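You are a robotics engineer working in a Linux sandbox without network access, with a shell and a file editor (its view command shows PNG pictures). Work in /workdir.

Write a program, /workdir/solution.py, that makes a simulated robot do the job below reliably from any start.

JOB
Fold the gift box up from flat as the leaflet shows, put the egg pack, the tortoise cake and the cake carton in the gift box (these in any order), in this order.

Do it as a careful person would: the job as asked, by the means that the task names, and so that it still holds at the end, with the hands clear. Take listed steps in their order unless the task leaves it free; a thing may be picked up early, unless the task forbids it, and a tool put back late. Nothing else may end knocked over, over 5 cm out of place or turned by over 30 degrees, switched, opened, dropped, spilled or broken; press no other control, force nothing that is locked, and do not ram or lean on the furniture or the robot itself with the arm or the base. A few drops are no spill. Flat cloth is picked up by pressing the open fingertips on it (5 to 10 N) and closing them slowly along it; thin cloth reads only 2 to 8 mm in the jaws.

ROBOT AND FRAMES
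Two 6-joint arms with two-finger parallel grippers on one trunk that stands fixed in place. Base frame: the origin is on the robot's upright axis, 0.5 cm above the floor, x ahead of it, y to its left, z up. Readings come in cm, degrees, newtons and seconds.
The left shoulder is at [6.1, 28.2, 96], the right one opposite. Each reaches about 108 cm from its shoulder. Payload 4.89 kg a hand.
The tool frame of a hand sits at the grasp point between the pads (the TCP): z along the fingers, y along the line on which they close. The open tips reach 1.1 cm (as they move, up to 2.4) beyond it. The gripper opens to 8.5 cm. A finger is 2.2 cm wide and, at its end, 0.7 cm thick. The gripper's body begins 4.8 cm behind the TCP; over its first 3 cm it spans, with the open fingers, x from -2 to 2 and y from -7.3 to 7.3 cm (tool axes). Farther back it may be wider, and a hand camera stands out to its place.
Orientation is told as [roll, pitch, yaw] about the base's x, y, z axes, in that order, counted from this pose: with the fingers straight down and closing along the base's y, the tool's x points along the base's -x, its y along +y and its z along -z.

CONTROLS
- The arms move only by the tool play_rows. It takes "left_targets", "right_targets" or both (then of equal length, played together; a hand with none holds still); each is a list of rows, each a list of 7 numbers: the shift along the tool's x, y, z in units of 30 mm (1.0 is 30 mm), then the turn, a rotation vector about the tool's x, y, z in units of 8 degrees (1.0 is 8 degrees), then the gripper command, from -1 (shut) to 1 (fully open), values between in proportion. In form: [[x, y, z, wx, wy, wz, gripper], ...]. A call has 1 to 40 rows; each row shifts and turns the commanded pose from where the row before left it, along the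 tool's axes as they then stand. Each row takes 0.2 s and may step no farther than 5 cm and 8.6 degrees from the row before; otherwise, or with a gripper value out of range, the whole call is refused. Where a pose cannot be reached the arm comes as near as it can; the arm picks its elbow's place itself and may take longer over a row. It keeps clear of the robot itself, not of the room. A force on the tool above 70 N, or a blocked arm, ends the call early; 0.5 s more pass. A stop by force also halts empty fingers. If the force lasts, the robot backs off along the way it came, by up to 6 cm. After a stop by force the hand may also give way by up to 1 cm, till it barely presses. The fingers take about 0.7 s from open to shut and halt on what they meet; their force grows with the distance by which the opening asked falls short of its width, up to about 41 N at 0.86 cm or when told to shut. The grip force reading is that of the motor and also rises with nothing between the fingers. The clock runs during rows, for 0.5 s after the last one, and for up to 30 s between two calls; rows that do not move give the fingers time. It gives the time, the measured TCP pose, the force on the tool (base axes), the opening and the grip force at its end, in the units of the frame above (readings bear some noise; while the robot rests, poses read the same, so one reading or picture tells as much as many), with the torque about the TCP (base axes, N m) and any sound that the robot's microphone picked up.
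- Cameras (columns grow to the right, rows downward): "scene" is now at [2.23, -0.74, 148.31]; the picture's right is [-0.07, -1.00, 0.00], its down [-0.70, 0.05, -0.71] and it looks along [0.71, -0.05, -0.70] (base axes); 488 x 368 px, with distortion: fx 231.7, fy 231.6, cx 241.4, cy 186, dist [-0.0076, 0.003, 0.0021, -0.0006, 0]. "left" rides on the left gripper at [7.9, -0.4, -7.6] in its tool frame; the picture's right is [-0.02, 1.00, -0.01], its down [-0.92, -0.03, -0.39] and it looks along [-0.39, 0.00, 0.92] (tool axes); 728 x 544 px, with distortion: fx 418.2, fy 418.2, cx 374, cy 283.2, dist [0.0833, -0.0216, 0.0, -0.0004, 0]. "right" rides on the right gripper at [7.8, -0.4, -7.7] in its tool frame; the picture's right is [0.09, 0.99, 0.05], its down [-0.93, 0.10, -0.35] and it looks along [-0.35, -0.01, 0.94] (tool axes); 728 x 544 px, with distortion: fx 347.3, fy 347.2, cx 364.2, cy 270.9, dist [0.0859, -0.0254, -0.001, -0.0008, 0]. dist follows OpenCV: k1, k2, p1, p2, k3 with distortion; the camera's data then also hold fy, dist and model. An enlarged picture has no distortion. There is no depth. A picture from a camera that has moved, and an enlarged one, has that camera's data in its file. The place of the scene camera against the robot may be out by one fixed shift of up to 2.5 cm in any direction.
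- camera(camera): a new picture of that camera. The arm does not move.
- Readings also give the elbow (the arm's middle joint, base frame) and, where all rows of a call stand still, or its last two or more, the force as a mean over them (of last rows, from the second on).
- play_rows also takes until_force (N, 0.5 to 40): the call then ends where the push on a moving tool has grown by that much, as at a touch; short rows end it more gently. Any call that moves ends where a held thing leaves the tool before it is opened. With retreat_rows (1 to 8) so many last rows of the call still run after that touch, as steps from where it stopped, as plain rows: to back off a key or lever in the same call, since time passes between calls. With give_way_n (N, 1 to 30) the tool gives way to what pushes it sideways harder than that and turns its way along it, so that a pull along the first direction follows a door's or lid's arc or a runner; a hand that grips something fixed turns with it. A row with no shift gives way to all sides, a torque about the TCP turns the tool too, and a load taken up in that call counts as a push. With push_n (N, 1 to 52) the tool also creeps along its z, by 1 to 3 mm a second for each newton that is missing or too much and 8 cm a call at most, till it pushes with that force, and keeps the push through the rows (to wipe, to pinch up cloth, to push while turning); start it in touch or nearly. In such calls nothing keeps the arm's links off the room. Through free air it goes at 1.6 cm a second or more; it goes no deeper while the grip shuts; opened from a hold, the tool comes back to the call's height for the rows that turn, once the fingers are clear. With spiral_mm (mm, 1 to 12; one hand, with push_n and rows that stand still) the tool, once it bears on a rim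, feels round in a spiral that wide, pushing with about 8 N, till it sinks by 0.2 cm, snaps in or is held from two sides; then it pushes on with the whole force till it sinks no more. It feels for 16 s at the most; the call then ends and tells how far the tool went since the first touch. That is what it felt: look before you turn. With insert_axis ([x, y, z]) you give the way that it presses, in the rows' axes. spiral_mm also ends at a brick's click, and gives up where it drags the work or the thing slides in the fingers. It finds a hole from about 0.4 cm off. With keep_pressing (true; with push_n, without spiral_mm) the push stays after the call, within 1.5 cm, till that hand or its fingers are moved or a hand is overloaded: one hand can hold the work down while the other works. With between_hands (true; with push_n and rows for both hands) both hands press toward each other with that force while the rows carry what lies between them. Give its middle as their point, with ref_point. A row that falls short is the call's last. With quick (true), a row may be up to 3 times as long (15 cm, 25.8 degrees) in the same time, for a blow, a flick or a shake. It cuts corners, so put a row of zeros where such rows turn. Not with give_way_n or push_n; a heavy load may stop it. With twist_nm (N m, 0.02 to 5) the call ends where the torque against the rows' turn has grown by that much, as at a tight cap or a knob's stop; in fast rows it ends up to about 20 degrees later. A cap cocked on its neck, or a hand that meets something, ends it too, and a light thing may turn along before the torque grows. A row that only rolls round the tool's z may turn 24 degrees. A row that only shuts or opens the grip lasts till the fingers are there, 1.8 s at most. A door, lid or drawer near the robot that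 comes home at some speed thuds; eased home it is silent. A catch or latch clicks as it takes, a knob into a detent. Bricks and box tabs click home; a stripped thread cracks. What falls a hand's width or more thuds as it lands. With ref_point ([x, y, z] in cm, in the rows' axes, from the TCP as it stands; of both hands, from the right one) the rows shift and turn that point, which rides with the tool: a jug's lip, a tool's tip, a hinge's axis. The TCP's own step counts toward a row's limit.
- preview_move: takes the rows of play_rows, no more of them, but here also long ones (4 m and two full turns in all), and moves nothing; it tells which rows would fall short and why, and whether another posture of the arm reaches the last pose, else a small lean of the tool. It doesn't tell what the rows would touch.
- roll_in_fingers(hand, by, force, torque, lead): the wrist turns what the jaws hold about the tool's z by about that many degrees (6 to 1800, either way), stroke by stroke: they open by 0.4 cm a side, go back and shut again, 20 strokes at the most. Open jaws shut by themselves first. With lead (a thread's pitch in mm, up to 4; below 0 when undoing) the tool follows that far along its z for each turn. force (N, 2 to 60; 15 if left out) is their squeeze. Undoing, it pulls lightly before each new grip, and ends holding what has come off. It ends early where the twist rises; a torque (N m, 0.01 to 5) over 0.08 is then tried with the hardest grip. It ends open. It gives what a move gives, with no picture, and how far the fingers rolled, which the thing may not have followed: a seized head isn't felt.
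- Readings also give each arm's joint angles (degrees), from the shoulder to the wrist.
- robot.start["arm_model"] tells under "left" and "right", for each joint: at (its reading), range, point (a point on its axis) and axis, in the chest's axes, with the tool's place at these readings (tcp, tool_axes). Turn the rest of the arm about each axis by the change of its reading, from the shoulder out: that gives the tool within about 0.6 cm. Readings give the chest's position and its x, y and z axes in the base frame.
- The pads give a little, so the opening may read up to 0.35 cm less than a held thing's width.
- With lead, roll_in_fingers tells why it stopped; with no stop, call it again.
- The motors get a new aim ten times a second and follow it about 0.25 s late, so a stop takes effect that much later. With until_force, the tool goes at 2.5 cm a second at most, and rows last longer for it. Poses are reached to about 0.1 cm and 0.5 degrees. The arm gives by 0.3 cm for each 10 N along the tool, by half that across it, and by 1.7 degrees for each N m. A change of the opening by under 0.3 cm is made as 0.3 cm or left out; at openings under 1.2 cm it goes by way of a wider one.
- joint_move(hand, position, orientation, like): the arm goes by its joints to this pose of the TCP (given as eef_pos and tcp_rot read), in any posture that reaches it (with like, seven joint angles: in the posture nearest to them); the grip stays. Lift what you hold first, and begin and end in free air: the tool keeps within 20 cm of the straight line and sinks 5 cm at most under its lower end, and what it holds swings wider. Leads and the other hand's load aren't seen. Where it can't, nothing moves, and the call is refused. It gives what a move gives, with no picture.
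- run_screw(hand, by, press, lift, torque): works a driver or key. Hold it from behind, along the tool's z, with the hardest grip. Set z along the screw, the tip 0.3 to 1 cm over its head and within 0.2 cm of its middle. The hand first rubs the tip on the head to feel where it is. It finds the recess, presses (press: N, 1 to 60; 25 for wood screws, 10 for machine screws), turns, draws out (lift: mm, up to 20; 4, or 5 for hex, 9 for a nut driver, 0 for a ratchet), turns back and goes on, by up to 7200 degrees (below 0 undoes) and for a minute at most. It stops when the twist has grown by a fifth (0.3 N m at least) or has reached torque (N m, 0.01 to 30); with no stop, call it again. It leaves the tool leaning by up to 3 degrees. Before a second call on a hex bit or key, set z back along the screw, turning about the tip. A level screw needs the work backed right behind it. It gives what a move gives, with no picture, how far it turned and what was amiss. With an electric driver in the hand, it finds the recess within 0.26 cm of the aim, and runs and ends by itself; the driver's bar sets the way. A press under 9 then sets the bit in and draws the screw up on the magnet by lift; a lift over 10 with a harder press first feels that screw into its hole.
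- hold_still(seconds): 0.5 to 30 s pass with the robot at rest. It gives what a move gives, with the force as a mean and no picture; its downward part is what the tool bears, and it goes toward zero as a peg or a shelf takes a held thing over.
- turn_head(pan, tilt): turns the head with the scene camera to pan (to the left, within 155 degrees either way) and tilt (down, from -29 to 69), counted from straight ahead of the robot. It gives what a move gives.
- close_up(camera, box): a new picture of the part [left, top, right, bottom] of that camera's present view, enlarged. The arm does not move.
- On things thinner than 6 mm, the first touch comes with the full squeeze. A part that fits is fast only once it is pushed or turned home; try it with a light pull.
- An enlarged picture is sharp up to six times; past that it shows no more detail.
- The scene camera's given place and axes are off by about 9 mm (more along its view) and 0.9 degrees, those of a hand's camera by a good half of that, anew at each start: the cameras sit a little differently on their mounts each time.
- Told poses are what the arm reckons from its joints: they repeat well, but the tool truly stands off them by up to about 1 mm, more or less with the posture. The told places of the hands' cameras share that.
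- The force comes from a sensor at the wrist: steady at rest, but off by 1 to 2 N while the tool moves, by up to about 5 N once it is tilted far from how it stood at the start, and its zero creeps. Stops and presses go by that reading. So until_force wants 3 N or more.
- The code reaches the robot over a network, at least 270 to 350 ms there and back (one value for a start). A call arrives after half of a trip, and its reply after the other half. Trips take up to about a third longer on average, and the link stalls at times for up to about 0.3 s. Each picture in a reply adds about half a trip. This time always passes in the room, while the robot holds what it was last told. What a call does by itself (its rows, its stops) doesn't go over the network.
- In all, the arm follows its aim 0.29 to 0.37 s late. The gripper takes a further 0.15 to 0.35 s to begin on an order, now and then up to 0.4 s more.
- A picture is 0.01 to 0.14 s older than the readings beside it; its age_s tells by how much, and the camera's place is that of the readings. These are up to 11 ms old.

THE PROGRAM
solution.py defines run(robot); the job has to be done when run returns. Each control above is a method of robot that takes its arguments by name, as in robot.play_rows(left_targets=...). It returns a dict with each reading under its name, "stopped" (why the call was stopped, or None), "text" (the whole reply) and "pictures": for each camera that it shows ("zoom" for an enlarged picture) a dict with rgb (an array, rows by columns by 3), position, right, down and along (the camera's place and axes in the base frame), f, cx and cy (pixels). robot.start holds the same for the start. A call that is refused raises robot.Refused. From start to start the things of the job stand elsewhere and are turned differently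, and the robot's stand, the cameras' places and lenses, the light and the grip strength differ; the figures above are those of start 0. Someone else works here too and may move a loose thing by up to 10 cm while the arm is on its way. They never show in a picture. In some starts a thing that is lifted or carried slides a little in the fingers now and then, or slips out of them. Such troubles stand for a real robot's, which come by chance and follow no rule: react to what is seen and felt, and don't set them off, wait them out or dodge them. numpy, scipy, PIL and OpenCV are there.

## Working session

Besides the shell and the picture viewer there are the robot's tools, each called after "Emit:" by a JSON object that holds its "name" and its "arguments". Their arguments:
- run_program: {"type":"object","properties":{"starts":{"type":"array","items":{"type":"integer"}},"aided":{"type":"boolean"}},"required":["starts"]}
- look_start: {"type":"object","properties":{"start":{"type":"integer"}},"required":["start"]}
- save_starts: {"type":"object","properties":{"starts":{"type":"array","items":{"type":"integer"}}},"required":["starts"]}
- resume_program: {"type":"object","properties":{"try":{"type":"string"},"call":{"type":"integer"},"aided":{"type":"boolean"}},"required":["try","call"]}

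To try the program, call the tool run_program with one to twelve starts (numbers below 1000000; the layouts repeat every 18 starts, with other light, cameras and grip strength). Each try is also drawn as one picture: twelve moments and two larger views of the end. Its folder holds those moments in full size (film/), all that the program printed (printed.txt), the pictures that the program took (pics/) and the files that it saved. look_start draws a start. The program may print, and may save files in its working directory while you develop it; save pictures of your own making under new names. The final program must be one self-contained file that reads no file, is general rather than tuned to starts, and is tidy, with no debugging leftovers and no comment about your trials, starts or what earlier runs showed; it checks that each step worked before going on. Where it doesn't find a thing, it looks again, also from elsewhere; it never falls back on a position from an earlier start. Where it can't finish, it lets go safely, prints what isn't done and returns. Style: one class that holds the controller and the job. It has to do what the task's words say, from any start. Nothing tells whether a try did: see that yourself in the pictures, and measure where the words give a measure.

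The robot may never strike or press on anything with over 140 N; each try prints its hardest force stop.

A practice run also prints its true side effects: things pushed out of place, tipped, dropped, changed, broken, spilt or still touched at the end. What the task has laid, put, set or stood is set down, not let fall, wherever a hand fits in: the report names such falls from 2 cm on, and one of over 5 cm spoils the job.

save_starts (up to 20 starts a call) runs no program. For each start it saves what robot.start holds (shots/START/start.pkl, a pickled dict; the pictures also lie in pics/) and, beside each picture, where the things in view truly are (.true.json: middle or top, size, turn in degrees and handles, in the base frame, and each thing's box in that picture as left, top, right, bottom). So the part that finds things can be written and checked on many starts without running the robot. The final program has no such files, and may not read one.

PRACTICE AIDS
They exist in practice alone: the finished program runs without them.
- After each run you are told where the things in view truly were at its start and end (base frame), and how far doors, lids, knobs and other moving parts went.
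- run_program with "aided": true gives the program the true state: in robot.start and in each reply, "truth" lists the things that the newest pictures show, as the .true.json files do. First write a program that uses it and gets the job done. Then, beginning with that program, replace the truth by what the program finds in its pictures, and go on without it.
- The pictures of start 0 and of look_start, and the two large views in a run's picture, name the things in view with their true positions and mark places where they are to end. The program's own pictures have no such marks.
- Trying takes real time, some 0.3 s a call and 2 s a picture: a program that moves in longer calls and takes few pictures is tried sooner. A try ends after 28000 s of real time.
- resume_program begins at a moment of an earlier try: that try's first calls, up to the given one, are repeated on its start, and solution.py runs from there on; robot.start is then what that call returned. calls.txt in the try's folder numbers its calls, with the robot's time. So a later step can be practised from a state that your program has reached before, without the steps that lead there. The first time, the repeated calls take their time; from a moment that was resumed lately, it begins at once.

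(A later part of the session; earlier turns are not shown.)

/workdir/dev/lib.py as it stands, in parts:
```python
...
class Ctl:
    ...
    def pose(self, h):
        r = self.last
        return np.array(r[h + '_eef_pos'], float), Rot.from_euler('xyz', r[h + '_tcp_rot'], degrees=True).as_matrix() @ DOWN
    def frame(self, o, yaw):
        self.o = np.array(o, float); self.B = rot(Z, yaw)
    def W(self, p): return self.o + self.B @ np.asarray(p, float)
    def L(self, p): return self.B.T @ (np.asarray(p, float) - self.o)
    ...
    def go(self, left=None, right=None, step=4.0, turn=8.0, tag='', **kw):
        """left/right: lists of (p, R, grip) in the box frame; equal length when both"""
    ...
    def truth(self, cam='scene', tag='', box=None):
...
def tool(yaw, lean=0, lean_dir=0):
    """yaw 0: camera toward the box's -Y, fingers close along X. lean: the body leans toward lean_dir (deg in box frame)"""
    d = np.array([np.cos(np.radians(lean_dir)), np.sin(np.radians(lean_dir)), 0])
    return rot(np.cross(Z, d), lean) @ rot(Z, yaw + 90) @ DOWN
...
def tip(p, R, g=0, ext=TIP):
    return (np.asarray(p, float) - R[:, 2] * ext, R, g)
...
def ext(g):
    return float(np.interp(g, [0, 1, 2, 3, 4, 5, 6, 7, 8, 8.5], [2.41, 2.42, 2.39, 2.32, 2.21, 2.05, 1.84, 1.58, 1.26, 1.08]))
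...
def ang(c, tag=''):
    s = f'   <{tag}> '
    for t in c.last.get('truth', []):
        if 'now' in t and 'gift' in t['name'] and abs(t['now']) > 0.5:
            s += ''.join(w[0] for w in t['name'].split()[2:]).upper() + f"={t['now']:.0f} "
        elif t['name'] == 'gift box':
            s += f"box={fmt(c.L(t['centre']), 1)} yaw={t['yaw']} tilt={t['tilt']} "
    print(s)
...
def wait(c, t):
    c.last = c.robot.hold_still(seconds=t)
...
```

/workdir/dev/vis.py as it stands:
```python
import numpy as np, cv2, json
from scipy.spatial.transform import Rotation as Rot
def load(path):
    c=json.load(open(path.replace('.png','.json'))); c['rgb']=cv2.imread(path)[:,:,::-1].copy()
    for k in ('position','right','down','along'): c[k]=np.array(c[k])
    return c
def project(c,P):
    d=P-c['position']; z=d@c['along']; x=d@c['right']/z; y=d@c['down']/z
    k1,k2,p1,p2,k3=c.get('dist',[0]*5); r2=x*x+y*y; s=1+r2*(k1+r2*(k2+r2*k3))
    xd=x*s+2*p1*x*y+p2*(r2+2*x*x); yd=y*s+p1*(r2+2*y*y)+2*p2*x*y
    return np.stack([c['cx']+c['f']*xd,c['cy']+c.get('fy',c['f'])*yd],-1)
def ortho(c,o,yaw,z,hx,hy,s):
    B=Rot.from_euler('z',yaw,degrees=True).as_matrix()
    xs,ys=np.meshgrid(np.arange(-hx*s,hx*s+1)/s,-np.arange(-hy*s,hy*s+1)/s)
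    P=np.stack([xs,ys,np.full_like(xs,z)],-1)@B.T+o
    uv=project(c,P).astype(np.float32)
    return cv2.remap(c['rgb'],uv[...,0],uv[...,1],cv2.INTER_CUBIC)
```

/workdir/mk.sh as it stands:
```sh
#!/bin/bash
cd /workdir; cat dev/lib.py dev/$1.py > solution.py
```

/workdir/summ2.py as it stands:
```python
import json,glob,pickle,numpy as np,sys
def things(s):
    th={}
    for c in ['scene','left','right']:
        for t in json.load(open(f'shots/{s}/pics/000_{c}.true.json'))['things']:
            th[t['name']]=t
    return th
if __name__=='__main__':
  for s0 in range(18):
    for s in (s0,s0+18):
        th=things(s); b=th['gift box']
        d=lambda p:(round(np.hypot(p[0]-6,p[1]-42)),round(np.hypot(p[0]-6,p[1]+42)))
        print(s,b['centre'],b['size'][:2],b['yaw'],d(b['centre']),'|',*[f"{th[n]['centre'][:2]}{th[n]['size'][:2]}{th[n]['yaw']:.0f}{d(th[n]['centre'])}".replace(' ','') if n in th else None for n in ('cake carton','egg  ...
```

Emit:
{"name": "run_program", "arguments": {"starts": [17], "aided": true}}

```text
start 17: the program ran to its end; ended at 84 s after 53 calls; force stops 0; side effects: none; picture: runs/021_start17/film.png
truly, at the start (base frame, cm): gift box middle [59.8, -19.8, 74.4], turned -83.0 degrees; egg pack middle [66.4, 16.6, 77.4], turned -122.0 degrees; gift box inside top [60.2, -19.8, 74.5], turned -83.0 degrees; tortoise cake middle [56.6, 16.1, 76.0], turned 60.0 degrees; cake carton middle [47.8, 18.0, 76.8], turned -171.0 degrees; sweets tray middle [57.0, 17.0, 75.0], turned -100.0 degrees; gift box front wall middle [51.0, -21.0, 74.4], turned to 0.0 degrees (shut 90.0, open 0.0); gift box right front ear middle [52.7, -33.0, 74.4], turned to 0.0 degrees (shut 90.0, open 0.0); gift box right outer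 wall middle [61.4, -31.9, 74.4], turned to 0.0 degrees (shut 90.0, open 0.0); gift box right wall top middle [61.8, -34.7, 74.4], turned to 0.0 degrees (shut 90.0, open 0.0); gift box right inner wall middle [62.1, -37.5, 74.4], turned to 0.0 degrees (shut 90.0, open 0.0); gift box left front ear middle [49.6, -8.9, 74.4], turned to 0.0 degrees (shut 90.0, open 0.0); gift box left inner wall middle [57.5, -2.1, 74.4], turned to 0.0 degrees (shut 90.0, open 0.0); gift box left outer wall middle [58.3, -7.7, 74.4], turned to 0.0 degrees (shut 90.0, open 0.0); gift box back wall middle [68.7, -18.7, 74.4], turned to 0.0 degrees (shut 90.0, open 0.0); gift box right back ear middle [70.1, -30.7, 74.4], turned to 0.0 degrees (shut 90.0, open 0.0)
truly, at the end (base frame, cm): gift box middle [59.8, -19.8, 74.4], turned -83.0 degrees; egg pack middle [66.4, 16.6, 77.4], turned -122.0 degrees; gift box inside top [60.2, -19.8, 74.5], turned -83.0 degrees; tortoise cake middle [56.7, 16.1, 76.0], turned 61.0 degrees; cake carton middle [47.8, 18.0, 76.8], turned -171.0 degrees; sweets tray middle [57.0, 17.0, 75.0], turned -100.0 degrees; gift box left inner wall middle [57.5, -2.1, 74.4], turned to 0.0 degrees (shut 90.0, open 0.0); gift box left wall top middle [57.9, -4.9, 74.4], turned to 0.0 degrees (shut 90.0, open 0.0); gift box left back ear middle [67.0, -6.6, 74.4], turned to 0.0 degrees (shut 90.0, open 0.0); gift box left outer wall middle [58.3, -7.7, 74.4], turned to 0.0 degrees (shut 90.0, open 0.0); gift box left front ear middle [49.6, -8.9, 74.4], turned to 0.0 degrees (shut 90.0, open 0.0); gift box front wall middle [51.0, -21.0, 74.4], turned to 0.0 degrees (shut 90.0, open 0.0); gift box right front ear middle [52.7, -33.0, 74.4], turned to 0.0 degrees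 (shut 90.0, open 0.0); gift box leaflet middle [89.2, -10.4, 87.6], turned -74.0 degrees; gift box right outer wall middle [61.4, -31.9, 74.4], turned to 0.0 degrees (shut 90.0, open 0.0); gift box right wall top middle [61.8, -34.7, 74.4], turned to 0.0 degrees (shut 90.0, open 0.0)
truly, parts that move: gift box front wall turns from 90 (shut) to 0 (open) degrees: 0 at the start, 0 to 0 on the way, 0 at the end; gift box right front ear turns from 90 (shut) to 0 (open) degrees: 0 at the start, 0 to 0 on the way, 0 at the end; gift box right outer wall turns from 90 (shut) to 0 (open) degrees: 0 at the start, 0 to 0 on the way, 0 at the end; gift box right wall top turns from 90 (shut) to 0 (open) degrees: 0 at the start, 0 to 0 on the way, 0 at the end; gift box right inner wall turns from 90 (shut) to 0 (open) degrees: 0 at the start, 0 to 0 on the way, 0 at the end; gift box left front ear turns from 90 (shut) to 0 (open) degrees: 0 at the start, 0 to 0 on the way, 0 at the end; gift box left inner wall turns from 90 (shut) to 0 (open) degrees: 0 at the start, 0 to 0 on the way, 0 at the end; gift box left outer wall turns from 90 (shut) to 0 (open) degrees: 0 at the start, 0 to 0 on the way, 0 at the end
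   <> box=(19.8,59.8,0.1) yaw=-83.0 tilt=0 LIW=0 LWT=0 LOW=0 LFE=0 LBE=0 FW=0 RFE=0 ROW=0 RWT=0 RIW=0 
   <> box=(19.8,59.8,0.1) yaw=-83.0 tilt=0 LIW=0 LWT=0 LOW=0 LBE=0 LFE=0 FW=0 RFE=0 ROW=0 RWT=0 RIW=0 
tortoise cake 5.2 5.51 (5.53, 0.0) 5.53 0.0 [0.4, 0.74, 0.04]
tortoise cake 5.2 5.2 (5.24, 0.1) 5.24 0.0 [0.4, 0.76, 0.05]
tortoise cake 5.2 4.89 (4.91, 0.0) 4.91 0.0 [0.39, 0.76, 0.02]
tortoise cake 5.2 4.58 (4.67, 0.6) 4.67 1.1 [0.37, 0.68, 0.05]
[] STOP in row 1 (left hand): the held thing left the tool; the commanded p | l p=(-16.09,56.55,2.90) F=(-0.5,0.0,0.2) w=5.2
tortoise cake 5.2 4.27 (5.2, 0.4) 5.24 0.0 [0.02, 0.38, 0.88]
tortoise cake 5.2 3.96 (3.81, 0.0) 4.11 2.8 [0.38, 0.75, 0.08]
   <> box=(19.8,59.8,0.1) yaw=-83.0 tilt=0 LIW=0 LWT=0 LOW=0 LBE=0 LFE=0 FW=0 RFE=0 ROW=0 BW=0 RWT=0 
   <> box=(19.8,59.8,0.1) yaw=-83.0 tilt=0 LIW=0 LWT=0 LOW=0 LBE=0 LFE=0 FW=0 RFE=0 ROW=0 BW=0 RWT=0 
   up 4.11 2.7 [0.47, 0.21, -1.02] None [56.7, 16.1, 77.4] [56.6, 16.1, 76.0]
   <> box=(19.8,59.8,0.1) yaw=-83.0 tilt=0 LIW=0 LWT=0 LFE=0 LOW=0 LBE=0 FW=0 RFE=0 ROW=0 RWT=0 RIW=0 
cake carton 4.9 5.21 (5.24, 0.1) 5.24 0.1 [0.46, 0.4, -0.4]
cake carton 4.9 4.9 (4.91, 0.1) 4.91 0.0 [0.48, 0.59, -0.38]
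cake carton 4.9 4.59 (4.79, 7.5) 4.79 8.2 [0.4, 0.53, 0.07]
   <> box=(19.8,59.8,0.1) yaw=-83.0 tilt=0 LIW=0 LWT=0 LFE=0 LOW=0 LBE=0 FW=0 RFE=0 ROW=0 RWT=0 RIW=0 
   <> box=(19.8,59.8,0.1) yaw=-83.0 tilt=0 LIW=0 LWT=0 LFE=0 LOW=0 LBE=0 FW=0 RFE=0 ROW=0 RWT=0 RIW=0 
   up 4.79 7.6 [0.53, 0.53, -1.24] None [47.8, 18.0, 78.3] [47.8, 18.0, 76.8]
   <> box=(19.8,59.8,0.1) yaw=-83.0 tilt=0 LIW=0 LWT=0 LBE=0 LOW=0 LFE=0 FW=0 RFE=0 ROW=0 RWT=0 
egg pack 4.9 5.21 (5.24, 0.1) 5.24 0.1 [0.21, 0.26, -0.23]
egg pack 4.9 4.9 (4.91, 0.1) 4.91 0.3 [0.36, 0.2, -0.18]
egg pack 4.9 4.59 (4.79, 6.9) 4.79 7.3 [0.31, 0.36, 0.26]
   <> box=(19.8,59.8,0.1) yaw=-83.0 tilt=0 LIW=0 LWT=0 LBE=0 LOW=0 LFE=0 FW=0 RFE=0 BW=0 ROW=0 
   <> box=(19.8,59.8,0.1) yaw=-83.0 tilt=0 LIW=0 LWT=0 LBE=0 LOW=0 LFE=0 FW=0 RFE=0 BW=0 ROW=0 
   up 4.79 7.2 [0.25, 0.09, -1.75] None [66.4, 16.6, 78.9] [66.4, 16.6, 77.4]
```

```bash
cd /workdir && ls runs/021*/pics/*.png | xargs -n1 basename | tr '\n' ' '; python3 - <<'EOF'
import glob,cv2,numpy as np
fs=[f for f in sorted(glob.glob('/workdir/runs/021*/pics/*left.png')) if '000_' not in f]
ims=[cv2.imread(fs[i]) for i in (0,1,2,7)]
cv2.imwrite('/workdir/pics/g.png',np.vstack([np.hstack(ims[:2]),np.hstack(ims[2:])]))
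EOF
```

```text
000_left.png 000_right.png 000_scene.png 002_left.png 004_left.png 022_left.png 026_left.png 031_left.png 041_left.png 045_left.png 050_left.png 060_left.png 064_left.png 
```

View /workdir/pics/g.png

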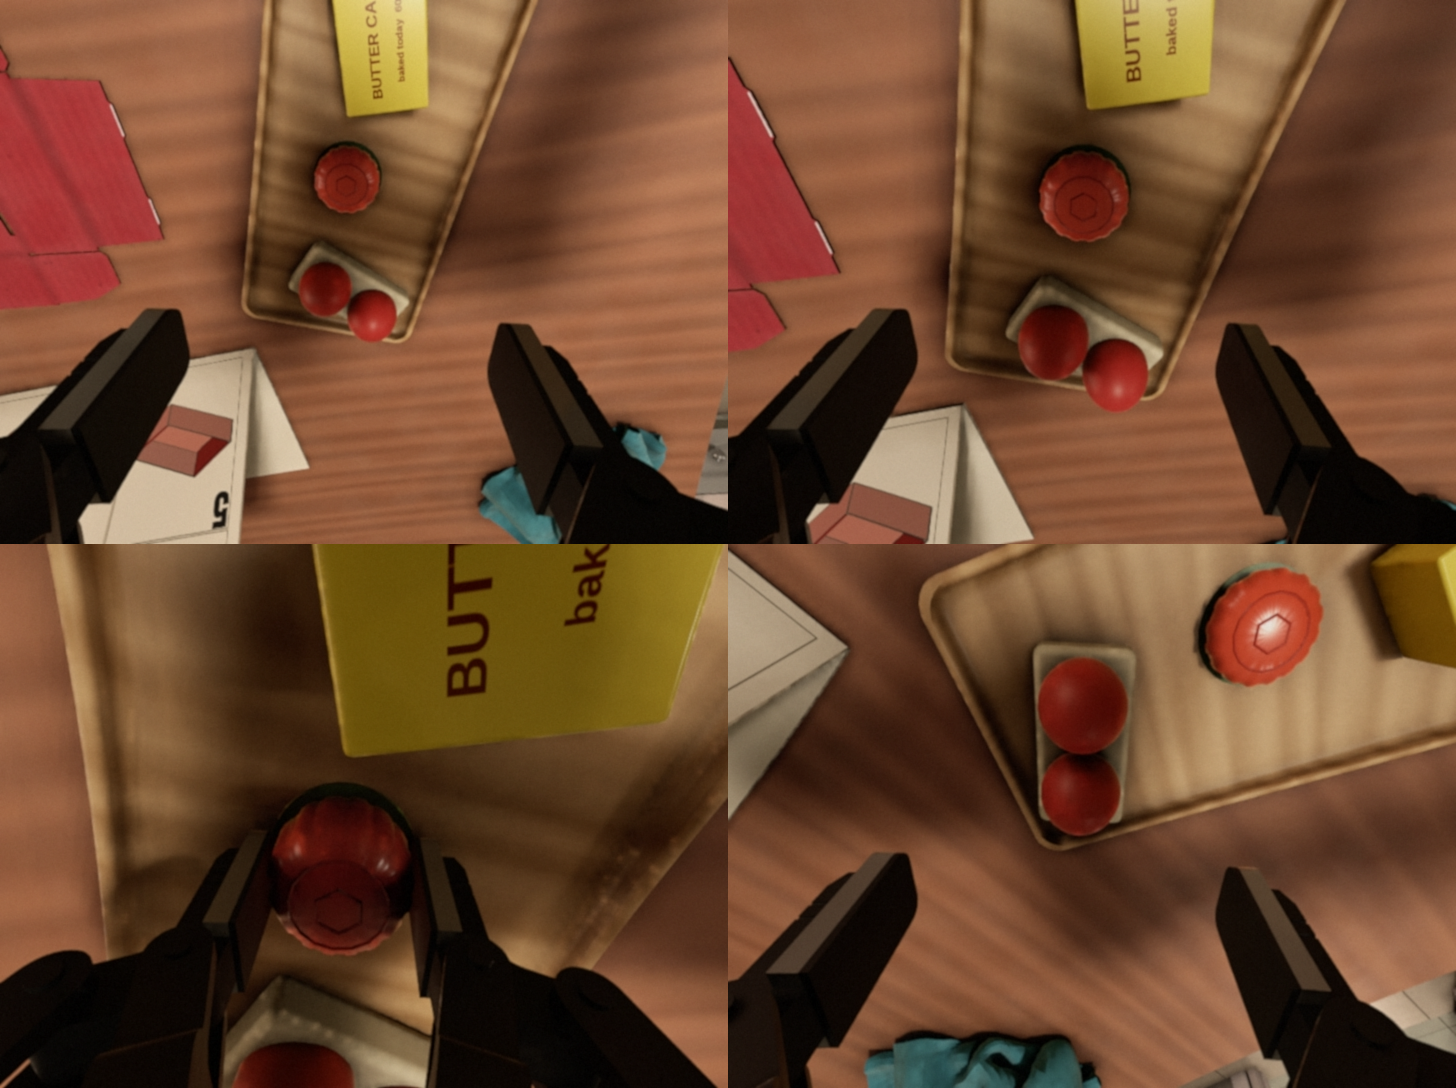

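```bash
cd /workdir && cat > dev/e13.py <<'EOF'
def stretch(h, p, R):
    side = 1 if h == 'left' else -1
    w = p - 24.2 * R[:, 2] - np.array([6, 42 * side, 96])
    r = np.hypot(w[0], w[1]); rho = np.sqrt(max(r * r - 13.3 ** 2, 0))
    a = np.arctan2(w[1], w[0]) + side * np.arctan2(13.3, rho)
    u = np.array([np.cos(a), np.sin(a), 0]); k = np.array([-R[2, 2], R[:, 2] @ u]); k /= np.linalg.norm(k)
    return np.linalg.norm(np.array([rho, w[2]]) - 10 * k)
def run(robot):
    c = Ctl(robot); c.scene = robot.start['pictures']['scene']
    th = {t['name']: t for t in robot.start['truth']}
    b = th['gift box']
    c.frame([*b['centre'][:2], b['foot_top_z'][0]], b['yaw'])
    for h, P, R in [('left', (x, 3, 0), tool(-90, l, 180)) for x, l in ((-8, 25), (-5, 25), (-3, 25), (-1, 25), (1, 25), (1, 40), (3, 40))] + [('right', (3, y, 0), tool(0, 20, 90)) for y in (-2, 0, 1, 2, 3)] + [('right', (3, y, 0), tool(0, 20, -90)) for y in (-40, -44, -46, -48, -50, -54)]:
        p, R, _ = tip(P, R); p = c.W(p); R = c.B @ R; p0, R0 = c.pose(h)
        r = robot.preview_move(**{h + '_targets': [[*map(float, R0.T @ (p - p0) / 3), *map(float, Rot.from_matrix(R0.T @ R).as_rotvec(degrees=True) / 8), 1]]})
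        print(h, P, round(stretch(h, p, R), 1), r['text'][:170].replace('\n', ' '), list(r.keys()) if P[0] == -8 or P[1] == -54 else '')
    R = tool(0)
    c.go(right=[tip((0, 0, 8), R), tip((0, 0, 1), R)])
    c.go(right=[tip((0, 0, -1), R)], step=0.2, until_force=4, tag='touch')
    p = c.L(c.cmd['right'][0])
    c.go(right=[(p, R, 0)] * 3 + [(p - Y * 11, R, 0)], step=0.6, push_n=10, tag='drag'); ang(c)
    c.cmd['right'] = c.pose('right')
    c.go(right=[tip((0, -11, 15), R)])
    c.frame([0, 0, b['foot_top_z'][0]], -90)
    for name, tipz in (('cake carton', 1.8), ('egg pack', 1.2)):
        t = th[name]; p = c.L(t['centre']); w = t['size'][1]
        yaw = (t['yaw'] + 90) % 180 - 90
        R = tool(yaw)
        at = lambda z, g: ((p[0], p[1], z + ext(w)), R, g)
        c.go(left=[at(12, 8.5)]); c.truth('left')
        c.go(left=[at(8, w + 1.5), at(tipz, w + 1.5)], step=2)
        for s in (0.2, 0.35, 0.5, 0.65, 1.0):
            c.go(left=[at(tipz, w - s)]); wait(c, 0.5)
            print(name, w, s, c.last['left_grip_width'], c.last['left_grasp_force'])
            c.go(left=[at(tipz, w + 0.6)])
        c.go(left=[at(12, w + 1.5)])
EOF
./mk.sh e13
```

```text
(no output)
```

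Emit:
{"name": "run_program", "arguments": {"starts": [1], "aided": true}}

```text
start 1: the program ran to its end; ended at 81 s after 60 calls; force stops 0; side effects: none; picture: runs/022_start1/film.png
truly, at the start (base frame, cm): gift box middle [84.1, -18.1, 73.8], turned -79.0 degrees; egg pack middle [86.4, 17.6, 76.7], turned -54.0 degrees; gift box inside top [84.5, -18.0, 73.9], turned -79.0 degrees; tortoise cake middle [77.4, 15.8, 75.4], turned -105.0 degrees; cake carton middle [70.2, 11.1, 76.0], turned 94.0 degrees; gift box right front ear middle [77.8, -31.7, 73.8], turned to 0.0 degrees (shut 90.0, open 0.0); gift box front wall middle [75.3, -19.8, 73.8], turned to 0.0 degrees (shut 90.0, open 0.0); gift box right outer wall middle [86.5, -30.0, 73.8], turned to 0.0 degrees (shut 90.0, open 0.0); gift box right wall top middle [87.0, -32.8, 73.8], turned to 0.0 degrees (shut 90.0, open 0.0); gift box right inner wall middle [87.6, -35.5, 73.8], turned to 0.0 degrees (shut 90.0, open 0.0); gift box left front ear middle [73.0, -7.9, 73.8], turned to 0.0 degrees (shut 90.0, open 0.0); gift box left outer wall middle [81.7, -6.1, 73.8], turned to 0.0 degrees (shut 90.0, open 0.0); gift box right back ear middle [95.1, -28.2, 73.8], turned to 0.0 degrees (shut 90.0, open 0.0); gift box back wall middle [92.9, -16.3, 73.8], turned to 0.0 degrees (shut 90.0, open 0.0); gift box left wall top middle [81.1, -3.3, 73.8], turned to 0.0 degrees (shut 90.0, open 0.0)
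truly, at the end (base frame, cm): gift box middle [75.0, -19.9, 73.8], turned -79.0 degrees; egg pack middle [86.4, 17.6, 76.7], turned -54.0 degrees; gift box inside top [75.4, -19.8, 73.9], turned -79.0 degrees; tortoise cake middle [77.4, 15.8, 75.4], turned -105.0 degrees; cake carton middle [70.2, 11.1, 76.0], turned 94.0 degrees; sweets tray middle [78.4, 14.8, 74.4], turned -73.0 degrees; gift box front wall middle [66.2, -21.7, 73.8], turned to 0.0 degrees (shut 90.0, open 0.0); gift box back wall middle [83.8, -18.1, 73.8], turned to 0.0 degrees (shut 90.0, open 0.0); gift box left outer wall middle [72.6, -7.9, 73.8], turned to 0.0 degrees (shut 90.0, open 0.0); gift box right outer wall middle [77.4, -31.8, 73.8], turned to 0.0 degrees (shut 90.0, open 0.0); gift box left front ear middle [64.0, -9.7, 73.8], turned to 0.0 degrees (shut 90.0, open 0.0); gift box right front ear middle [68.8, -33.5, 73.8], turned to 0.0 degrees (shut 90.0, open 0.0); gift box left wall top middle [72.0, -5.2, 73.8], turned to 0.0 degrees (shut 90.0, open 0.0); gift box right wall top middle [78.0, -34.6, 73.8], turned to -0.0 degrees (shut 90.0, open 0.0); gift box left back ear middle [81.2, -6.2, 73.8], turned to 0.0 degrees (shut 90.0, open 0.0); gift box right back ear middle [86.0, -30.0, 73.8], turned to 0.0 degrees (shut 90.0, open 0.0)
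truly, parts that move: gift box right front ear turns from 90 (shut) to 0 (open) degrees: 0 at the start, 0 to 0 on the way, 0 at the end; gift box front wall turns from 90 (shut) to 0 (open) degrees: 0 at the start, 0 to 0 on the way, 0 at the end; gift box right outer wall turns from 90 (shut) to 0 (open) degrees: 0 at the start, 0 to 0 on the way, 0 at the end; gift box right wall top turns from 90 (shut) to 0 (open) degrees: 0 at the start, 0 to 0 on the way, -0 at the end; gift box right inner wall turns from 90 (shut) to 0 (open) degrees: 0 at the start, 0 to 0 on the way, -0 at the end; gift box left front ear turns from 90 (shut) to 0 (open) degrees: 0 at the start, 0 to 0 on the way, 0 at the end; gift box left outer wall turns from 90 (shut) to 0 (open) degrees: 0 at the start, 0 to 0 on the way, 0 at the end; gift box right back ear turns from 90 (shut) to 0 (open) degrees: 0 at the start, 0 to 0 on the way, 0 at the end
9.9 every row is in reach 
left (-1, 3, 0) 81.3 every row is in reach 
left (1, 3, 0) 82.7 left hand would fall short: row 1 (row 1: joint 3 at its end (1 is at the shoulder); short by 1.0 cm and 1.0 degrees; no clear posture reaches the last pose from here; it 
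left (1, 3, 0) 79.5 every row is in reach 
left (3, 3, 0) 80.8 every row is in reach 
right (3, -2, 0) 78.3 every row is in reach 
right (3, 0, 0) 80.3 every row is in reach 
right (3, 1, 0) 81.4 every row is in reach 
right (3, 2, 0) 82.4 right hand would fall short: row 1 (row 1: joint 3 at its end (1 is at the shoulder); short by 0.7 cm and 1.0 degrees; no clear posture reaches the last pose from here; i 
right (3, 3, 0) 83.4 right hand would fall short: row 1 (row 1: joint 3 at its end (1 is at the shoulder); short by 1.9 cm and 1.0 degrees; no clear posture reaches the last pose from here; i 
right (3, -40, 0) 20.3 every row is in reach 
right (3, -44, 0) 16.0 every row is in reach 
right (3, -46, 0) 13.7 right hand would fall short: row 1 (row 1: the arm would meet the robot's body; short by 1.8 cm and 1.0 degrees; no clear posture reaches the last pose from here; it does 
right (3, -48, 0) 11.4 right hand would fall short: row 1 (row 1: the arm would meet the robot's body; short by 3.9 cm and 2.0 degrees; another posture of the arm reaches the last pose) 
right (3, -50, 0) 9.1 right hand would fall short: row 1 (row 1: the arm would meet the robot's body; short by 5.7 cm and 3.0 degrees; another posture of the arm reaches the last pose) 
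right (3, -54, 0) 4.0 right hand would fall short: row 1 (row 1: the arm would meet the robot's body; short by 8.9 cm and 4.0 degrees; another posture of the arm reaches the last pose) ['stopped', 'text', 'right hand would fall short', 'truth', 'pictures']
[touch] STOP in row 8 (right hand): the force on the tool changed by as much as  | r p=(-0.01,0.01,2.57) F=(0.4,0.2,0.7) w=0.0
[drag]  | r p=(0.04,-10.79,2.53) F=(0.6,3.1,9.2) w=0.0
   <> box=(0.0,-9.3,0.1) yaw=-79.0 tilt=0 
   <> box=(19.9,75.0,0.1) yaw=-79.0 tilt=0 FW=0 LIW=0 BW=0 LOW=0 ROW=0 LWT=0 LFE=0 RFE=0 RWT=-0 LBE=0 
cake carton 5.4 0.2 5.32 2.4
cake carton 5.4 0.35 5.28 5.9
cake carton 5.4 0.5 5.2 10.2
cake carton 5.4 0.65 5.16 14.3
cake carton 5.4 1.0 4.91 17.6
   <> box=(19.9,75.0,0.1) yaw=-79.0 tilt=0 FW=0 BW=0 LOW=0 ROW=0 LFE=0 RFE=0 LWT=0 RWT=-0 LBE=0 RBE=0 
egg pack 5.2 0.2 5.12 2.3
egg pack 5.2 0.35 5.04 6.1
egg pack 5.2 0.5 5.01 10.2
egg pack 5.2 0.65 4.97 14.9
egg pack 5.2 1.0 4.72 19.0
```

```bash
cd /workdir && ls -l --time-style=full-iso runs/02*/solution.py runs/02*/film.png runs/019*/film.png runs/019*/solution.py | awk '{print $7,$9}' && cat > col.py <<'EOF'
import sys; sys.path.insert(0,'dev')
from vis import *; from summ2 import things
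tiles=[]
for s in range(36):
    th=things(s); b=th['gift box']; o=np.array([*b['centre'][:2],b['foot_top_z'][0]])
    B=Rot.from_euler('z',b['yaw'],degrees=True).as_matrix()
    if s<18:
        L=lambda n:np.round(B.T@(np.array(th[n]['centre'])-o),1)[:2]
        print(s,*[f"{n[:4]}{L(n)}{(th[n]['yaw']-b['yaw']+90)%180-90:.0f}" for n in ('gift box leaflet','sweets tray','cake carton','tortoise cake','egg pack') if n in th])
    best=None
    for cam in ('left','right'):
        c=load(f'shots/{s}/pics/000_{cam}.png')
        im=ortho(c,o+B@np.array([-14,0,0]),b['yaw'],0.2,34,17,3.5)
        best=im if best is None else np.where((np.arange(im.shape[1])>im.shape[1]*0.5)[None,:,None],im,best)
    cv2.putText(best:=np.ascontiguousarray(best),str(s),(2,12),0,0.45,(0,255,255),1)
    tiles.append(best)
cv2.imwrite('pics/g.png',np.vstack([np.hstack(tiles[i:i+6]) for i in range(0,36,6)])[:,:,::-1])
EOF
python3 col.py
```

```text
00:00:00.000000000 runs/019_start17/film.png
18:14:36.797611540 runs/019_start17/solution.py
00:00:00.000000000 runs/021_start17/film.png
18:32:55.388215165 runs/021_start17/solution.py
00:00:00.000000000 runs/022_start1/film.png
18:35:59.479545912 runs/022_start1/solution.py
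0 swee[-33.1   8.9]-16 cake[-34.1   0.6]-30 tort[-34.2   9.5]62 egg [-30.9  16.8]2
1 cake[-31.3  -8.1]-7 tort[-34.6  -0.1]-26 egg [-34.6   9.1]25
2 swee[-38.1   4.6]-23 cake[-41.7  -2.3]-10 tort[-39.1   5.3]63 egg [-35.6  13.5]-5
3 gift[-0.7 32.1]-4 cake[-36.1  -4.5]7 tort[-33.8   3.9]86 egg [-33.   10.8]-12
4 gift[-0.5 31.4]1 cake[-31.7  -6.9]6 tort[-35.    0.4]64 egg [-36.  10.]5
5 swee[-33.3   4. ]4 cake[-32.5  -3.1]-2 tort[-32.9   4.5]30 egg [-33.3  12.2]2
6 gift[ 0.6 33.4]-2 swee[-35.9   4.2]30 cake[-30.6  -4.5]27 tort[-35.7   2.9]41 egg [-39.6  11.5]21
7 swee[-37.4   2.1]7 cake[-37.5  -6.6]-35 tort[-36.4   3.2]-37 egg [-39.2  10.3]24
8 swee[-36.7   5. ]-9 cake[-38.3  -3.3]51 tort[-36.9   5.7]-5 egg [-34.6  13.4]-3
9 swee[-32.9   0.2]-18 cake[-34.8  -7.1]-15 tort[-33.5  -0.4]65 egg [-29.2   8.6]-1
10 gift[-4.6 31.6]7 swee[-37.4  -0.5]3 cake[-37.7  -7.8]19 tort[-37.9  -0.2]-54 egg [-38.4   9. ]6
11 gift[ 2.1 32.2]-9 swee[-34.9   3. ]15 cake[-33.4  -4.9]18 tort[-34.9   4.1]20 egg [-36.7  11.7]5
12 gift[ 0.9 32.2]10 swee[-32.9   4.3]-25 cake[-37.4  -2.9]68 tort[-31.5   4.1]29 egg [-28.8  12.5]-17
13 gift[-4.4 33.8]5 swee[-36.9   0.7]6 cake[-37.1  -8.8]15 tort[-37.2  -0.6]-84 egg [-37.4  11.4]10
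14 gift[-3.7 33.7]4 cake[-34.5  -9.6]-76 tort[-35.4  -0.7]51 egg [-34.4   8.1]28
15 gift[-3.3 33.9]-5 swee[-32.8   0.6]20 cake[-29.8  -8.7]5 tort[-33.8   0.2]80 egg [-36.7   9.1]26
16 gift[ 1.4 32.3]7 swee[-35.9   4.2]-17 cake[-39.6  -3.2]-41 tort[-36.5   4.3]-52 egg [-34.3  13.5]-5
17 swee[-36.9   1.7]-17 cake[-39.   -7.3]-88 tort[-36.    1.2]-37 egg [-35.3  11. ]-39
```

View /workdir/pics/g.png

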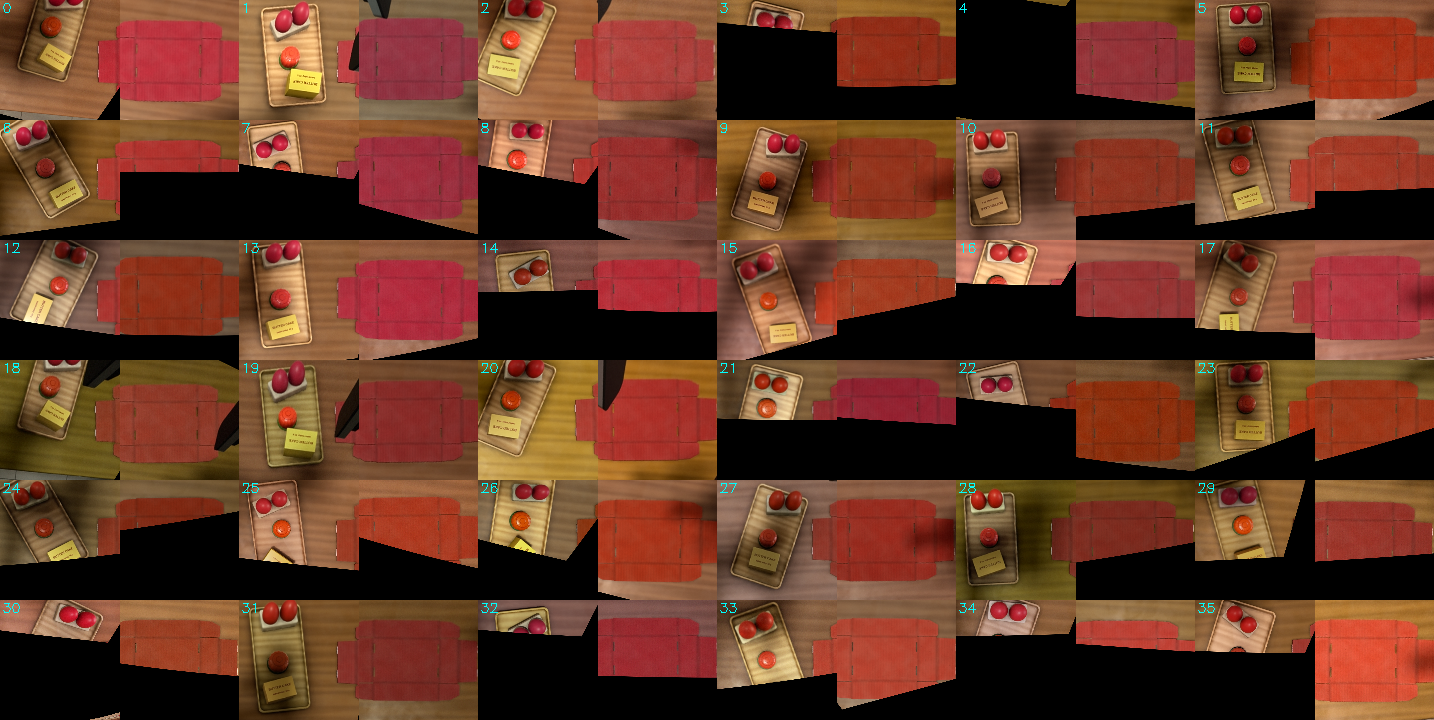

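```bash
cd /workdir && cat > col2.py <<'EOF'
import sys; sys.path.insert(0,'dev')
from vis import *; from summ2 import things
for cam in ('scene','right'):
  out=[]
  for s in range(36):
    th=things(s); b=th['gift box']; o=np.array([*b['centre'][:2],b['foot_top_z'][0]])
    c=load(f'shots/{s}/pics/000_{cam}.png')
    im=ortho(c,o,b['yaw'],0.2,14,18,3).astype(float)
    r=np.log((im[...,0]+8)/(im[...,1]+8)); ok=im.sum(-1)>60
    Yg=np.abs(np.arange(-54,55)/3)[:,None]*np.ones(im.shape[1]); Xg=np.abs(np.arange(-42,43)/3)[None]
    i=r[ok&(Yg<8)&(Xg<11)]; t=r[ok&(Yg>15)]
    if len(t)>50 and len(i)>50: out.append(f"{s}:{np.percentile(i,15):.2f}/{np.percentile(t,95):.2f}")
  print(cam,' '.join(out))
s=13; th=things(s); b=th['gift box']; o=np.array([*b['centre'][:2],b['foot_top_z'][0]])
c=load(f'shots/{s}/pics/000_right.png')
S=28; im=np.ascontiguousarray(ortho(c,o,b['yaw'],0.18,23,14,S)[:,:,::-1])
cv2.imwrite('pics/g.png',im)
EOF
python3 col2.py; ls runs/003*/pics runs/002*/pics | grep png | tr '\n' ' '
```

```text
scene 0:1.15/1.09 1:0.92/0.33 2:0.91/0.42 3:0.77/0.29 4:0.88/0.39 5:0.85/0.42 6:0.84/0.27 7:1.05/0.60 8:0.80/0.35 9:0.78/0.59 10:0.92/0.59 11:0.87/0.31 12:0.98/0.37 13:1.26/1.40 14:1.17/0.53 15:0.83/0.40 16:0.86/0.51 17:0.99/0.47 18:0.82/0.36 19:0.92/0.44 20:1.05/0.51 21:1.29/0.55 22:1.00/0.44 23:0.98/0.20 24:0.80/0.22 25:0.72/0.29 26:0.88/0.37 27:0.97/0.46 28:0.96/0.38 29:0.97/0.39 30:0.83/0.45 31:1.01/0.54 32:1.06/0.42 33:0.82/0.33 34:0.87/0.31 35:0.72/0.35
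right 0:1.08/0.40 1:0.86/0.20 2:0.86/0.46 3:0.98/0.38 4:0.91/0.35 5:1.02/0.46 6:1.04/0.36 7:1.04/0.50 8:0.99/0.48 9:0.88/0.36 10:0.85/0.36 11:0.87/0.31 12:0.92/0.25 13:1.18/0.46 14:1.16/0.53 15:0.84/0.30 16:0.89/0.49 17:1.01/0.49 18:0.78/0.31 19:0.95/0.43 20:1.06/0.48 21:1.17/0.44 22:0.92/0.39 23:0.89/0.20 24:0.92/0.26 25:0.92/0.43 26:0.97/0.39 27:1.03/0.39 28:0.87/0.32 29:0.89/0.36 30:0.77/0.38 31:0.88/0.37 32:1.07/0.40 33:0.83/0.31 34:0.90/0.28 35:0.89/0.38
000_left.png 000_right.png 000_scene.png 001_zoom.png 002_zoom.png 003_zoom.png 004_zoom.png 005_zoom.png 006_zoom.png 000_left.png 000_right.png 000_scene.png 002_right.png 003_zoom.png 006_right.png 007_zoom.png 008_zoom.png 028_right.png 029_zoom.png 
```

View /workdir/pics/g.png

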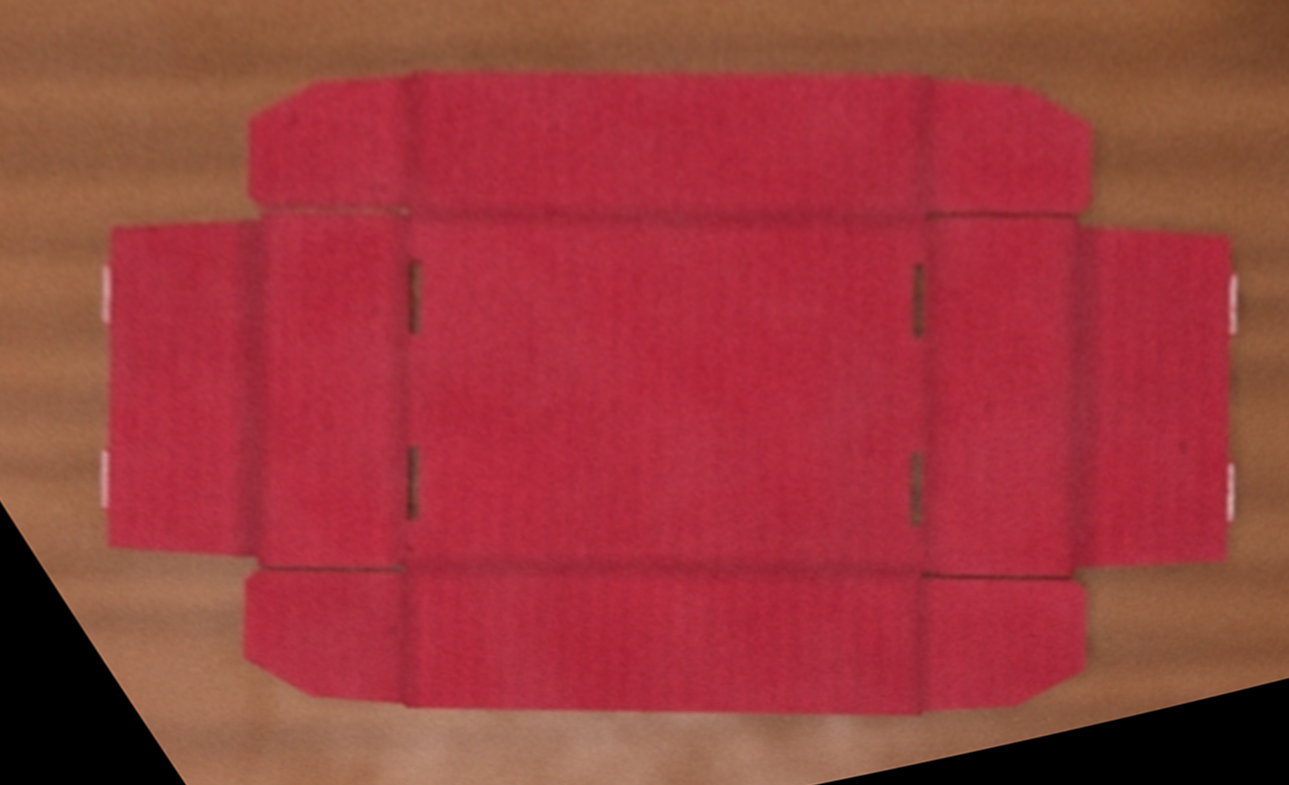

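```bash
cd /workdir && python3 - <<'EOF'
from summ2 import things
for n in ('egg pack','cake carton','tortoise cake'):
    print(n,[tuple(things(s)[n]['size']) for s in range(18)])
print([round(things(s)['egg pack']['foot_top_z'][0]-things(s)['gift box']['foot_top_z'][0],1) for s in range(18)])
EOF
mkdir -p src && cat > src/a_head.py <<'EOF'
"""Folds the gift box up from its flat blank and packs the three sweets into it.

Lengths are in cm and angles in degrees. The box frame has its origin on the table under the
middle of the box, X to the right along its long walls, Y away from the robot and Z up.
"""
import cv2
import numpy as np
from scipy.ndimage import gaussian_filter1d
from scipy.optimize import least_squares
from scipy.spatial.transform import Rotation

X, Y, Z = np.eye(3)
FINGERS_DOWN = np.diag([-1.0, 1.0, -1.0])
SIDE = {'left': -1, 'right': 1, 'front': -1, 'back': 1}
OTHER = {'left': 'right', 'right': 'left'}
HANDS = ('left', 'right')
WALLS = ('front', 'back')

CARD = 0.18        # thickness of the blank
WALL_Y = 6.36      # crease of a long wall
WALL = 5.17        # height of a long wall
EAR_X = 9.35       # crease of an ear
END_X = 9.59       # crease of an outer end wall
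OUTER, RIDGE, INNER = 5.2, 0.46, 5.1   # the three strips of an end flap
FLAP = OUTER + RIDGE + INNER
ROOM_X = 9.04      # inner face of a finished end wall
TRAY_FLOOR = 0.45

OPEN = 8.5
FINGER = 1.1       # half the width of a finger


def turn(axis, degrees):
    return Rotation.from_rotvec(axis * np.radians(degrees)).as_matrix()


def ray(first, second, degrees):
    """The direction that lies so many degrees from first toward second."""
    return first * np.cos(np.radians(degrees)) + second * np.sin(np.radians(degrees))


def tool(yaw, lean=0.0, toward=X):
    """Tool axes in the box frame. At yaw 0 the fingers close along X and the camera is in front."""
    return turn(np.cross(Z, toward), lean) @ turn(Z, yaw + 90) @ FINGERS_DOWN


def overhang(opening):
    """How far the fingertips reach beyond the TCP."""
    return np.sqrt(5.715 ** 2 - (opening / 2 - 0.55) ** 2) - 3.28


def box_shape(pose, eye):
    """The panels of the box at the crease angles in pose, each by its face that is toward the eye."""
    def panel(origin, u, v, outline):
        normal = u[[1, 2, 0]] * v[[2, 0, 1]] - u[[2, 0, 1]] * v[[1, 2, 0]]
        face = origin + normal * np.sign((eye - origin) @ normal) * CARD / 2
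        return face + np.array(outline) @ np.array([u, v])

    def strip(length, near, far):
        return [(-near, 0), (near, 0), (far, length), (-far, length)]

    middle = Z * CARD / 2
    ear = [(0, 0.2), (5.5, 0.25), (5.95, 0.7), (5.95, 3.55), (3.5, 4.82), (0, 5.08)]
    parts = [panel(middle - Y * WALL_Y, X, Y, strip(2 * WALL_Y, END_X, END_X))]
    for wall in WALLS:
        out = Y * SIDE[wall]
        crease, up, inward = middle + out * WALL_Y, ray(out, Z, pose[wall]), ray(out, Z, pose[wall] + 90)
        parts.append(panel(crease, X, up, strip(WALL, EAR_X, EAR_X)))
        for end in HANDS:
            along = X * SIDE[end]
            parts.append(panel(crease + along * EAR_X, ray(along, inward, pose[end, wall]), up, ear))
    for end in HANDS:
        crease, angle = middle + X * SIDE[end] * END_X, 0
        for name, length, near, far in (('outer', OUTER, 6.47, 6.47), ('ridge', RIDGE, 6.1, 6.1),
                                        ('inner', INNER, 6.1, 5.85)):
            angle += pose[end, name]
            up = ray(X * SIDE[end], Z, angle)
            parts.append(panel(crease, Y, up, strip(length, near, far)))
            crease = crease + up * length
    return parts


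def turned_body(x, profile):
    """Points on an upright body of revolution, given as (radius, height) pairs."""
    around = np.radians(np.arange(0, 360, 15))
    return np.array([(x + r * np.cos(a), r * np.sin(a), z) for r, z in profile for a in around])


EGG = [(2.13 * np.cos(a), 3.0 + 2.5 * np.sin(a)) for a in np.radians(np.arange(-15, 90, 14))]
EGGS = [turned_body(-2.3, EGG), turned_body(2.3, EGG)]
CAKE = [turned_body(0, [(2.5, 0.3), (2.6, 0.9), (2.45, 1.6), (2.1, 2.2), (1.6, 2.55)])]
CARTON_LID = [np.array([(x, y, 3.75) for x in (-3.75, 3.75) for y in (-2.5, 2.5)])]

# For each thing: the convex parts that the cameras look for, and their colour.
LOOKS = {
    'gift box': (box_shape, 'red'),
    'cake carton': (lambda pose, eye: CARTON_LID, 'yellow'),
    'egg pack': (lambda pose, eye: EGGS, 'red'),
    'tortoise cake': (lambda pose, eye: CAKE, 'red'),
}
EOF
```

```text
egg pack [(9.9, 5.1, 5.7), (10.1, 5.2, 5.2), (10.3, 5.2, 5.5), (9.8, 5.0, 5.9), (9.3, 4.7, 5.5), (9.4, 4.8, 5.8), (9.3, 4.8, 5.7), (9.7, 4.9, 5.2), (9.1, 4.6, 5.5), (9.4, 4.8, 5.5), (9.1, 4.6, 5.3), (10.1, 5.1, 5.2), (9.4, 4.8, 5.9), (9.8, 5.0, 5.7), (10.1, 5.1, 5.4), (10.3, 5.3, 5.9), (10.5, 5.4, 5.4), (9.6, 4.9, 5.3)]
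cake carton [(7.0, 4.6, 3.7), (8.0, 5.4, 3.8), (8.0, 5.3, 3.9), (7.2, 4.8, 3.7), (7.3, 4.9, 3.7), (7.6, 5.1, 3.9), (7.4, 4.9, 3.5), (7.9, 5.2, 3.6), (7.6, 5.1, 3.8), (7.3, 4.9, 3.5), (7.4, 4.9, 3.9), (7.0, 4.6, 3.9), (8.0, 5.3, 3.8), (7.5, 5.0, 3.5), (6.9, 4.6, 3.5), (6.9, 4.6, 3.6), (7.4, 4.9, 3.9), (7.4, 4.9, 4.0)]
tortoise cake [(5.8, 5.8, 2.6), (5.6, 5.6, 2.6), (5.7, 5.7, 2.4), (5.9, 5.9, 2.5), (5.2, 5.2, 2.6), (5.3, 5.3, 2.6), (5.5, 5.5, 2.4), (5.4, 5.4, 2.8), (5.7, 5.7, 2.5), (5.2, 5.2, 2.5), (5.3, 5.3, 2.7), (5.7, 5.7, 2.5), (5.5, 5.5, 2.7), (6.0, 6.0, 2.4), (6.0, 6.0, 2.8), (5.3, 5.3, 2.7), (6.0, 6.0, 2.5), (5.2, 5.2, 2.4)]
[0.4, 0.4, 0.4, 0.4, 0.4, 0.4, 0.4, 0.5, 0.5, 0.4, 0.4, 0.4, 0.4, 0.5, 0.4, 0.4, 0.4, 0.5]
```

```bash
cd /workdir && python3 - <<'EOF'
import sys; sys.path.insert(0,'dev')
from vis import *; from summ2 import things
tiles=[]
for s in (10,27,28,31,19,9,12,2,20,15):
    th=things(s); b=th['cake carton']
    c=load(f'shots/{s}/pics/000_left.png')
    u,v=project(c,np.array(b['centre'])).astype(int)
    im=cv2.copyMakeBorder(c['rgb'],100,100,100,100,0)[v+30:v+240,u+30:u+170]
    tiles.append(cv2.resize(im,None,fx=2,fy=2))
cv2.imwrite('pics/g.png',np.vstack([np.hstack(tiles[i:i+5]) for i in (0,5)])[:,:,::-1])
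EOF
```

```text
(no output)
```

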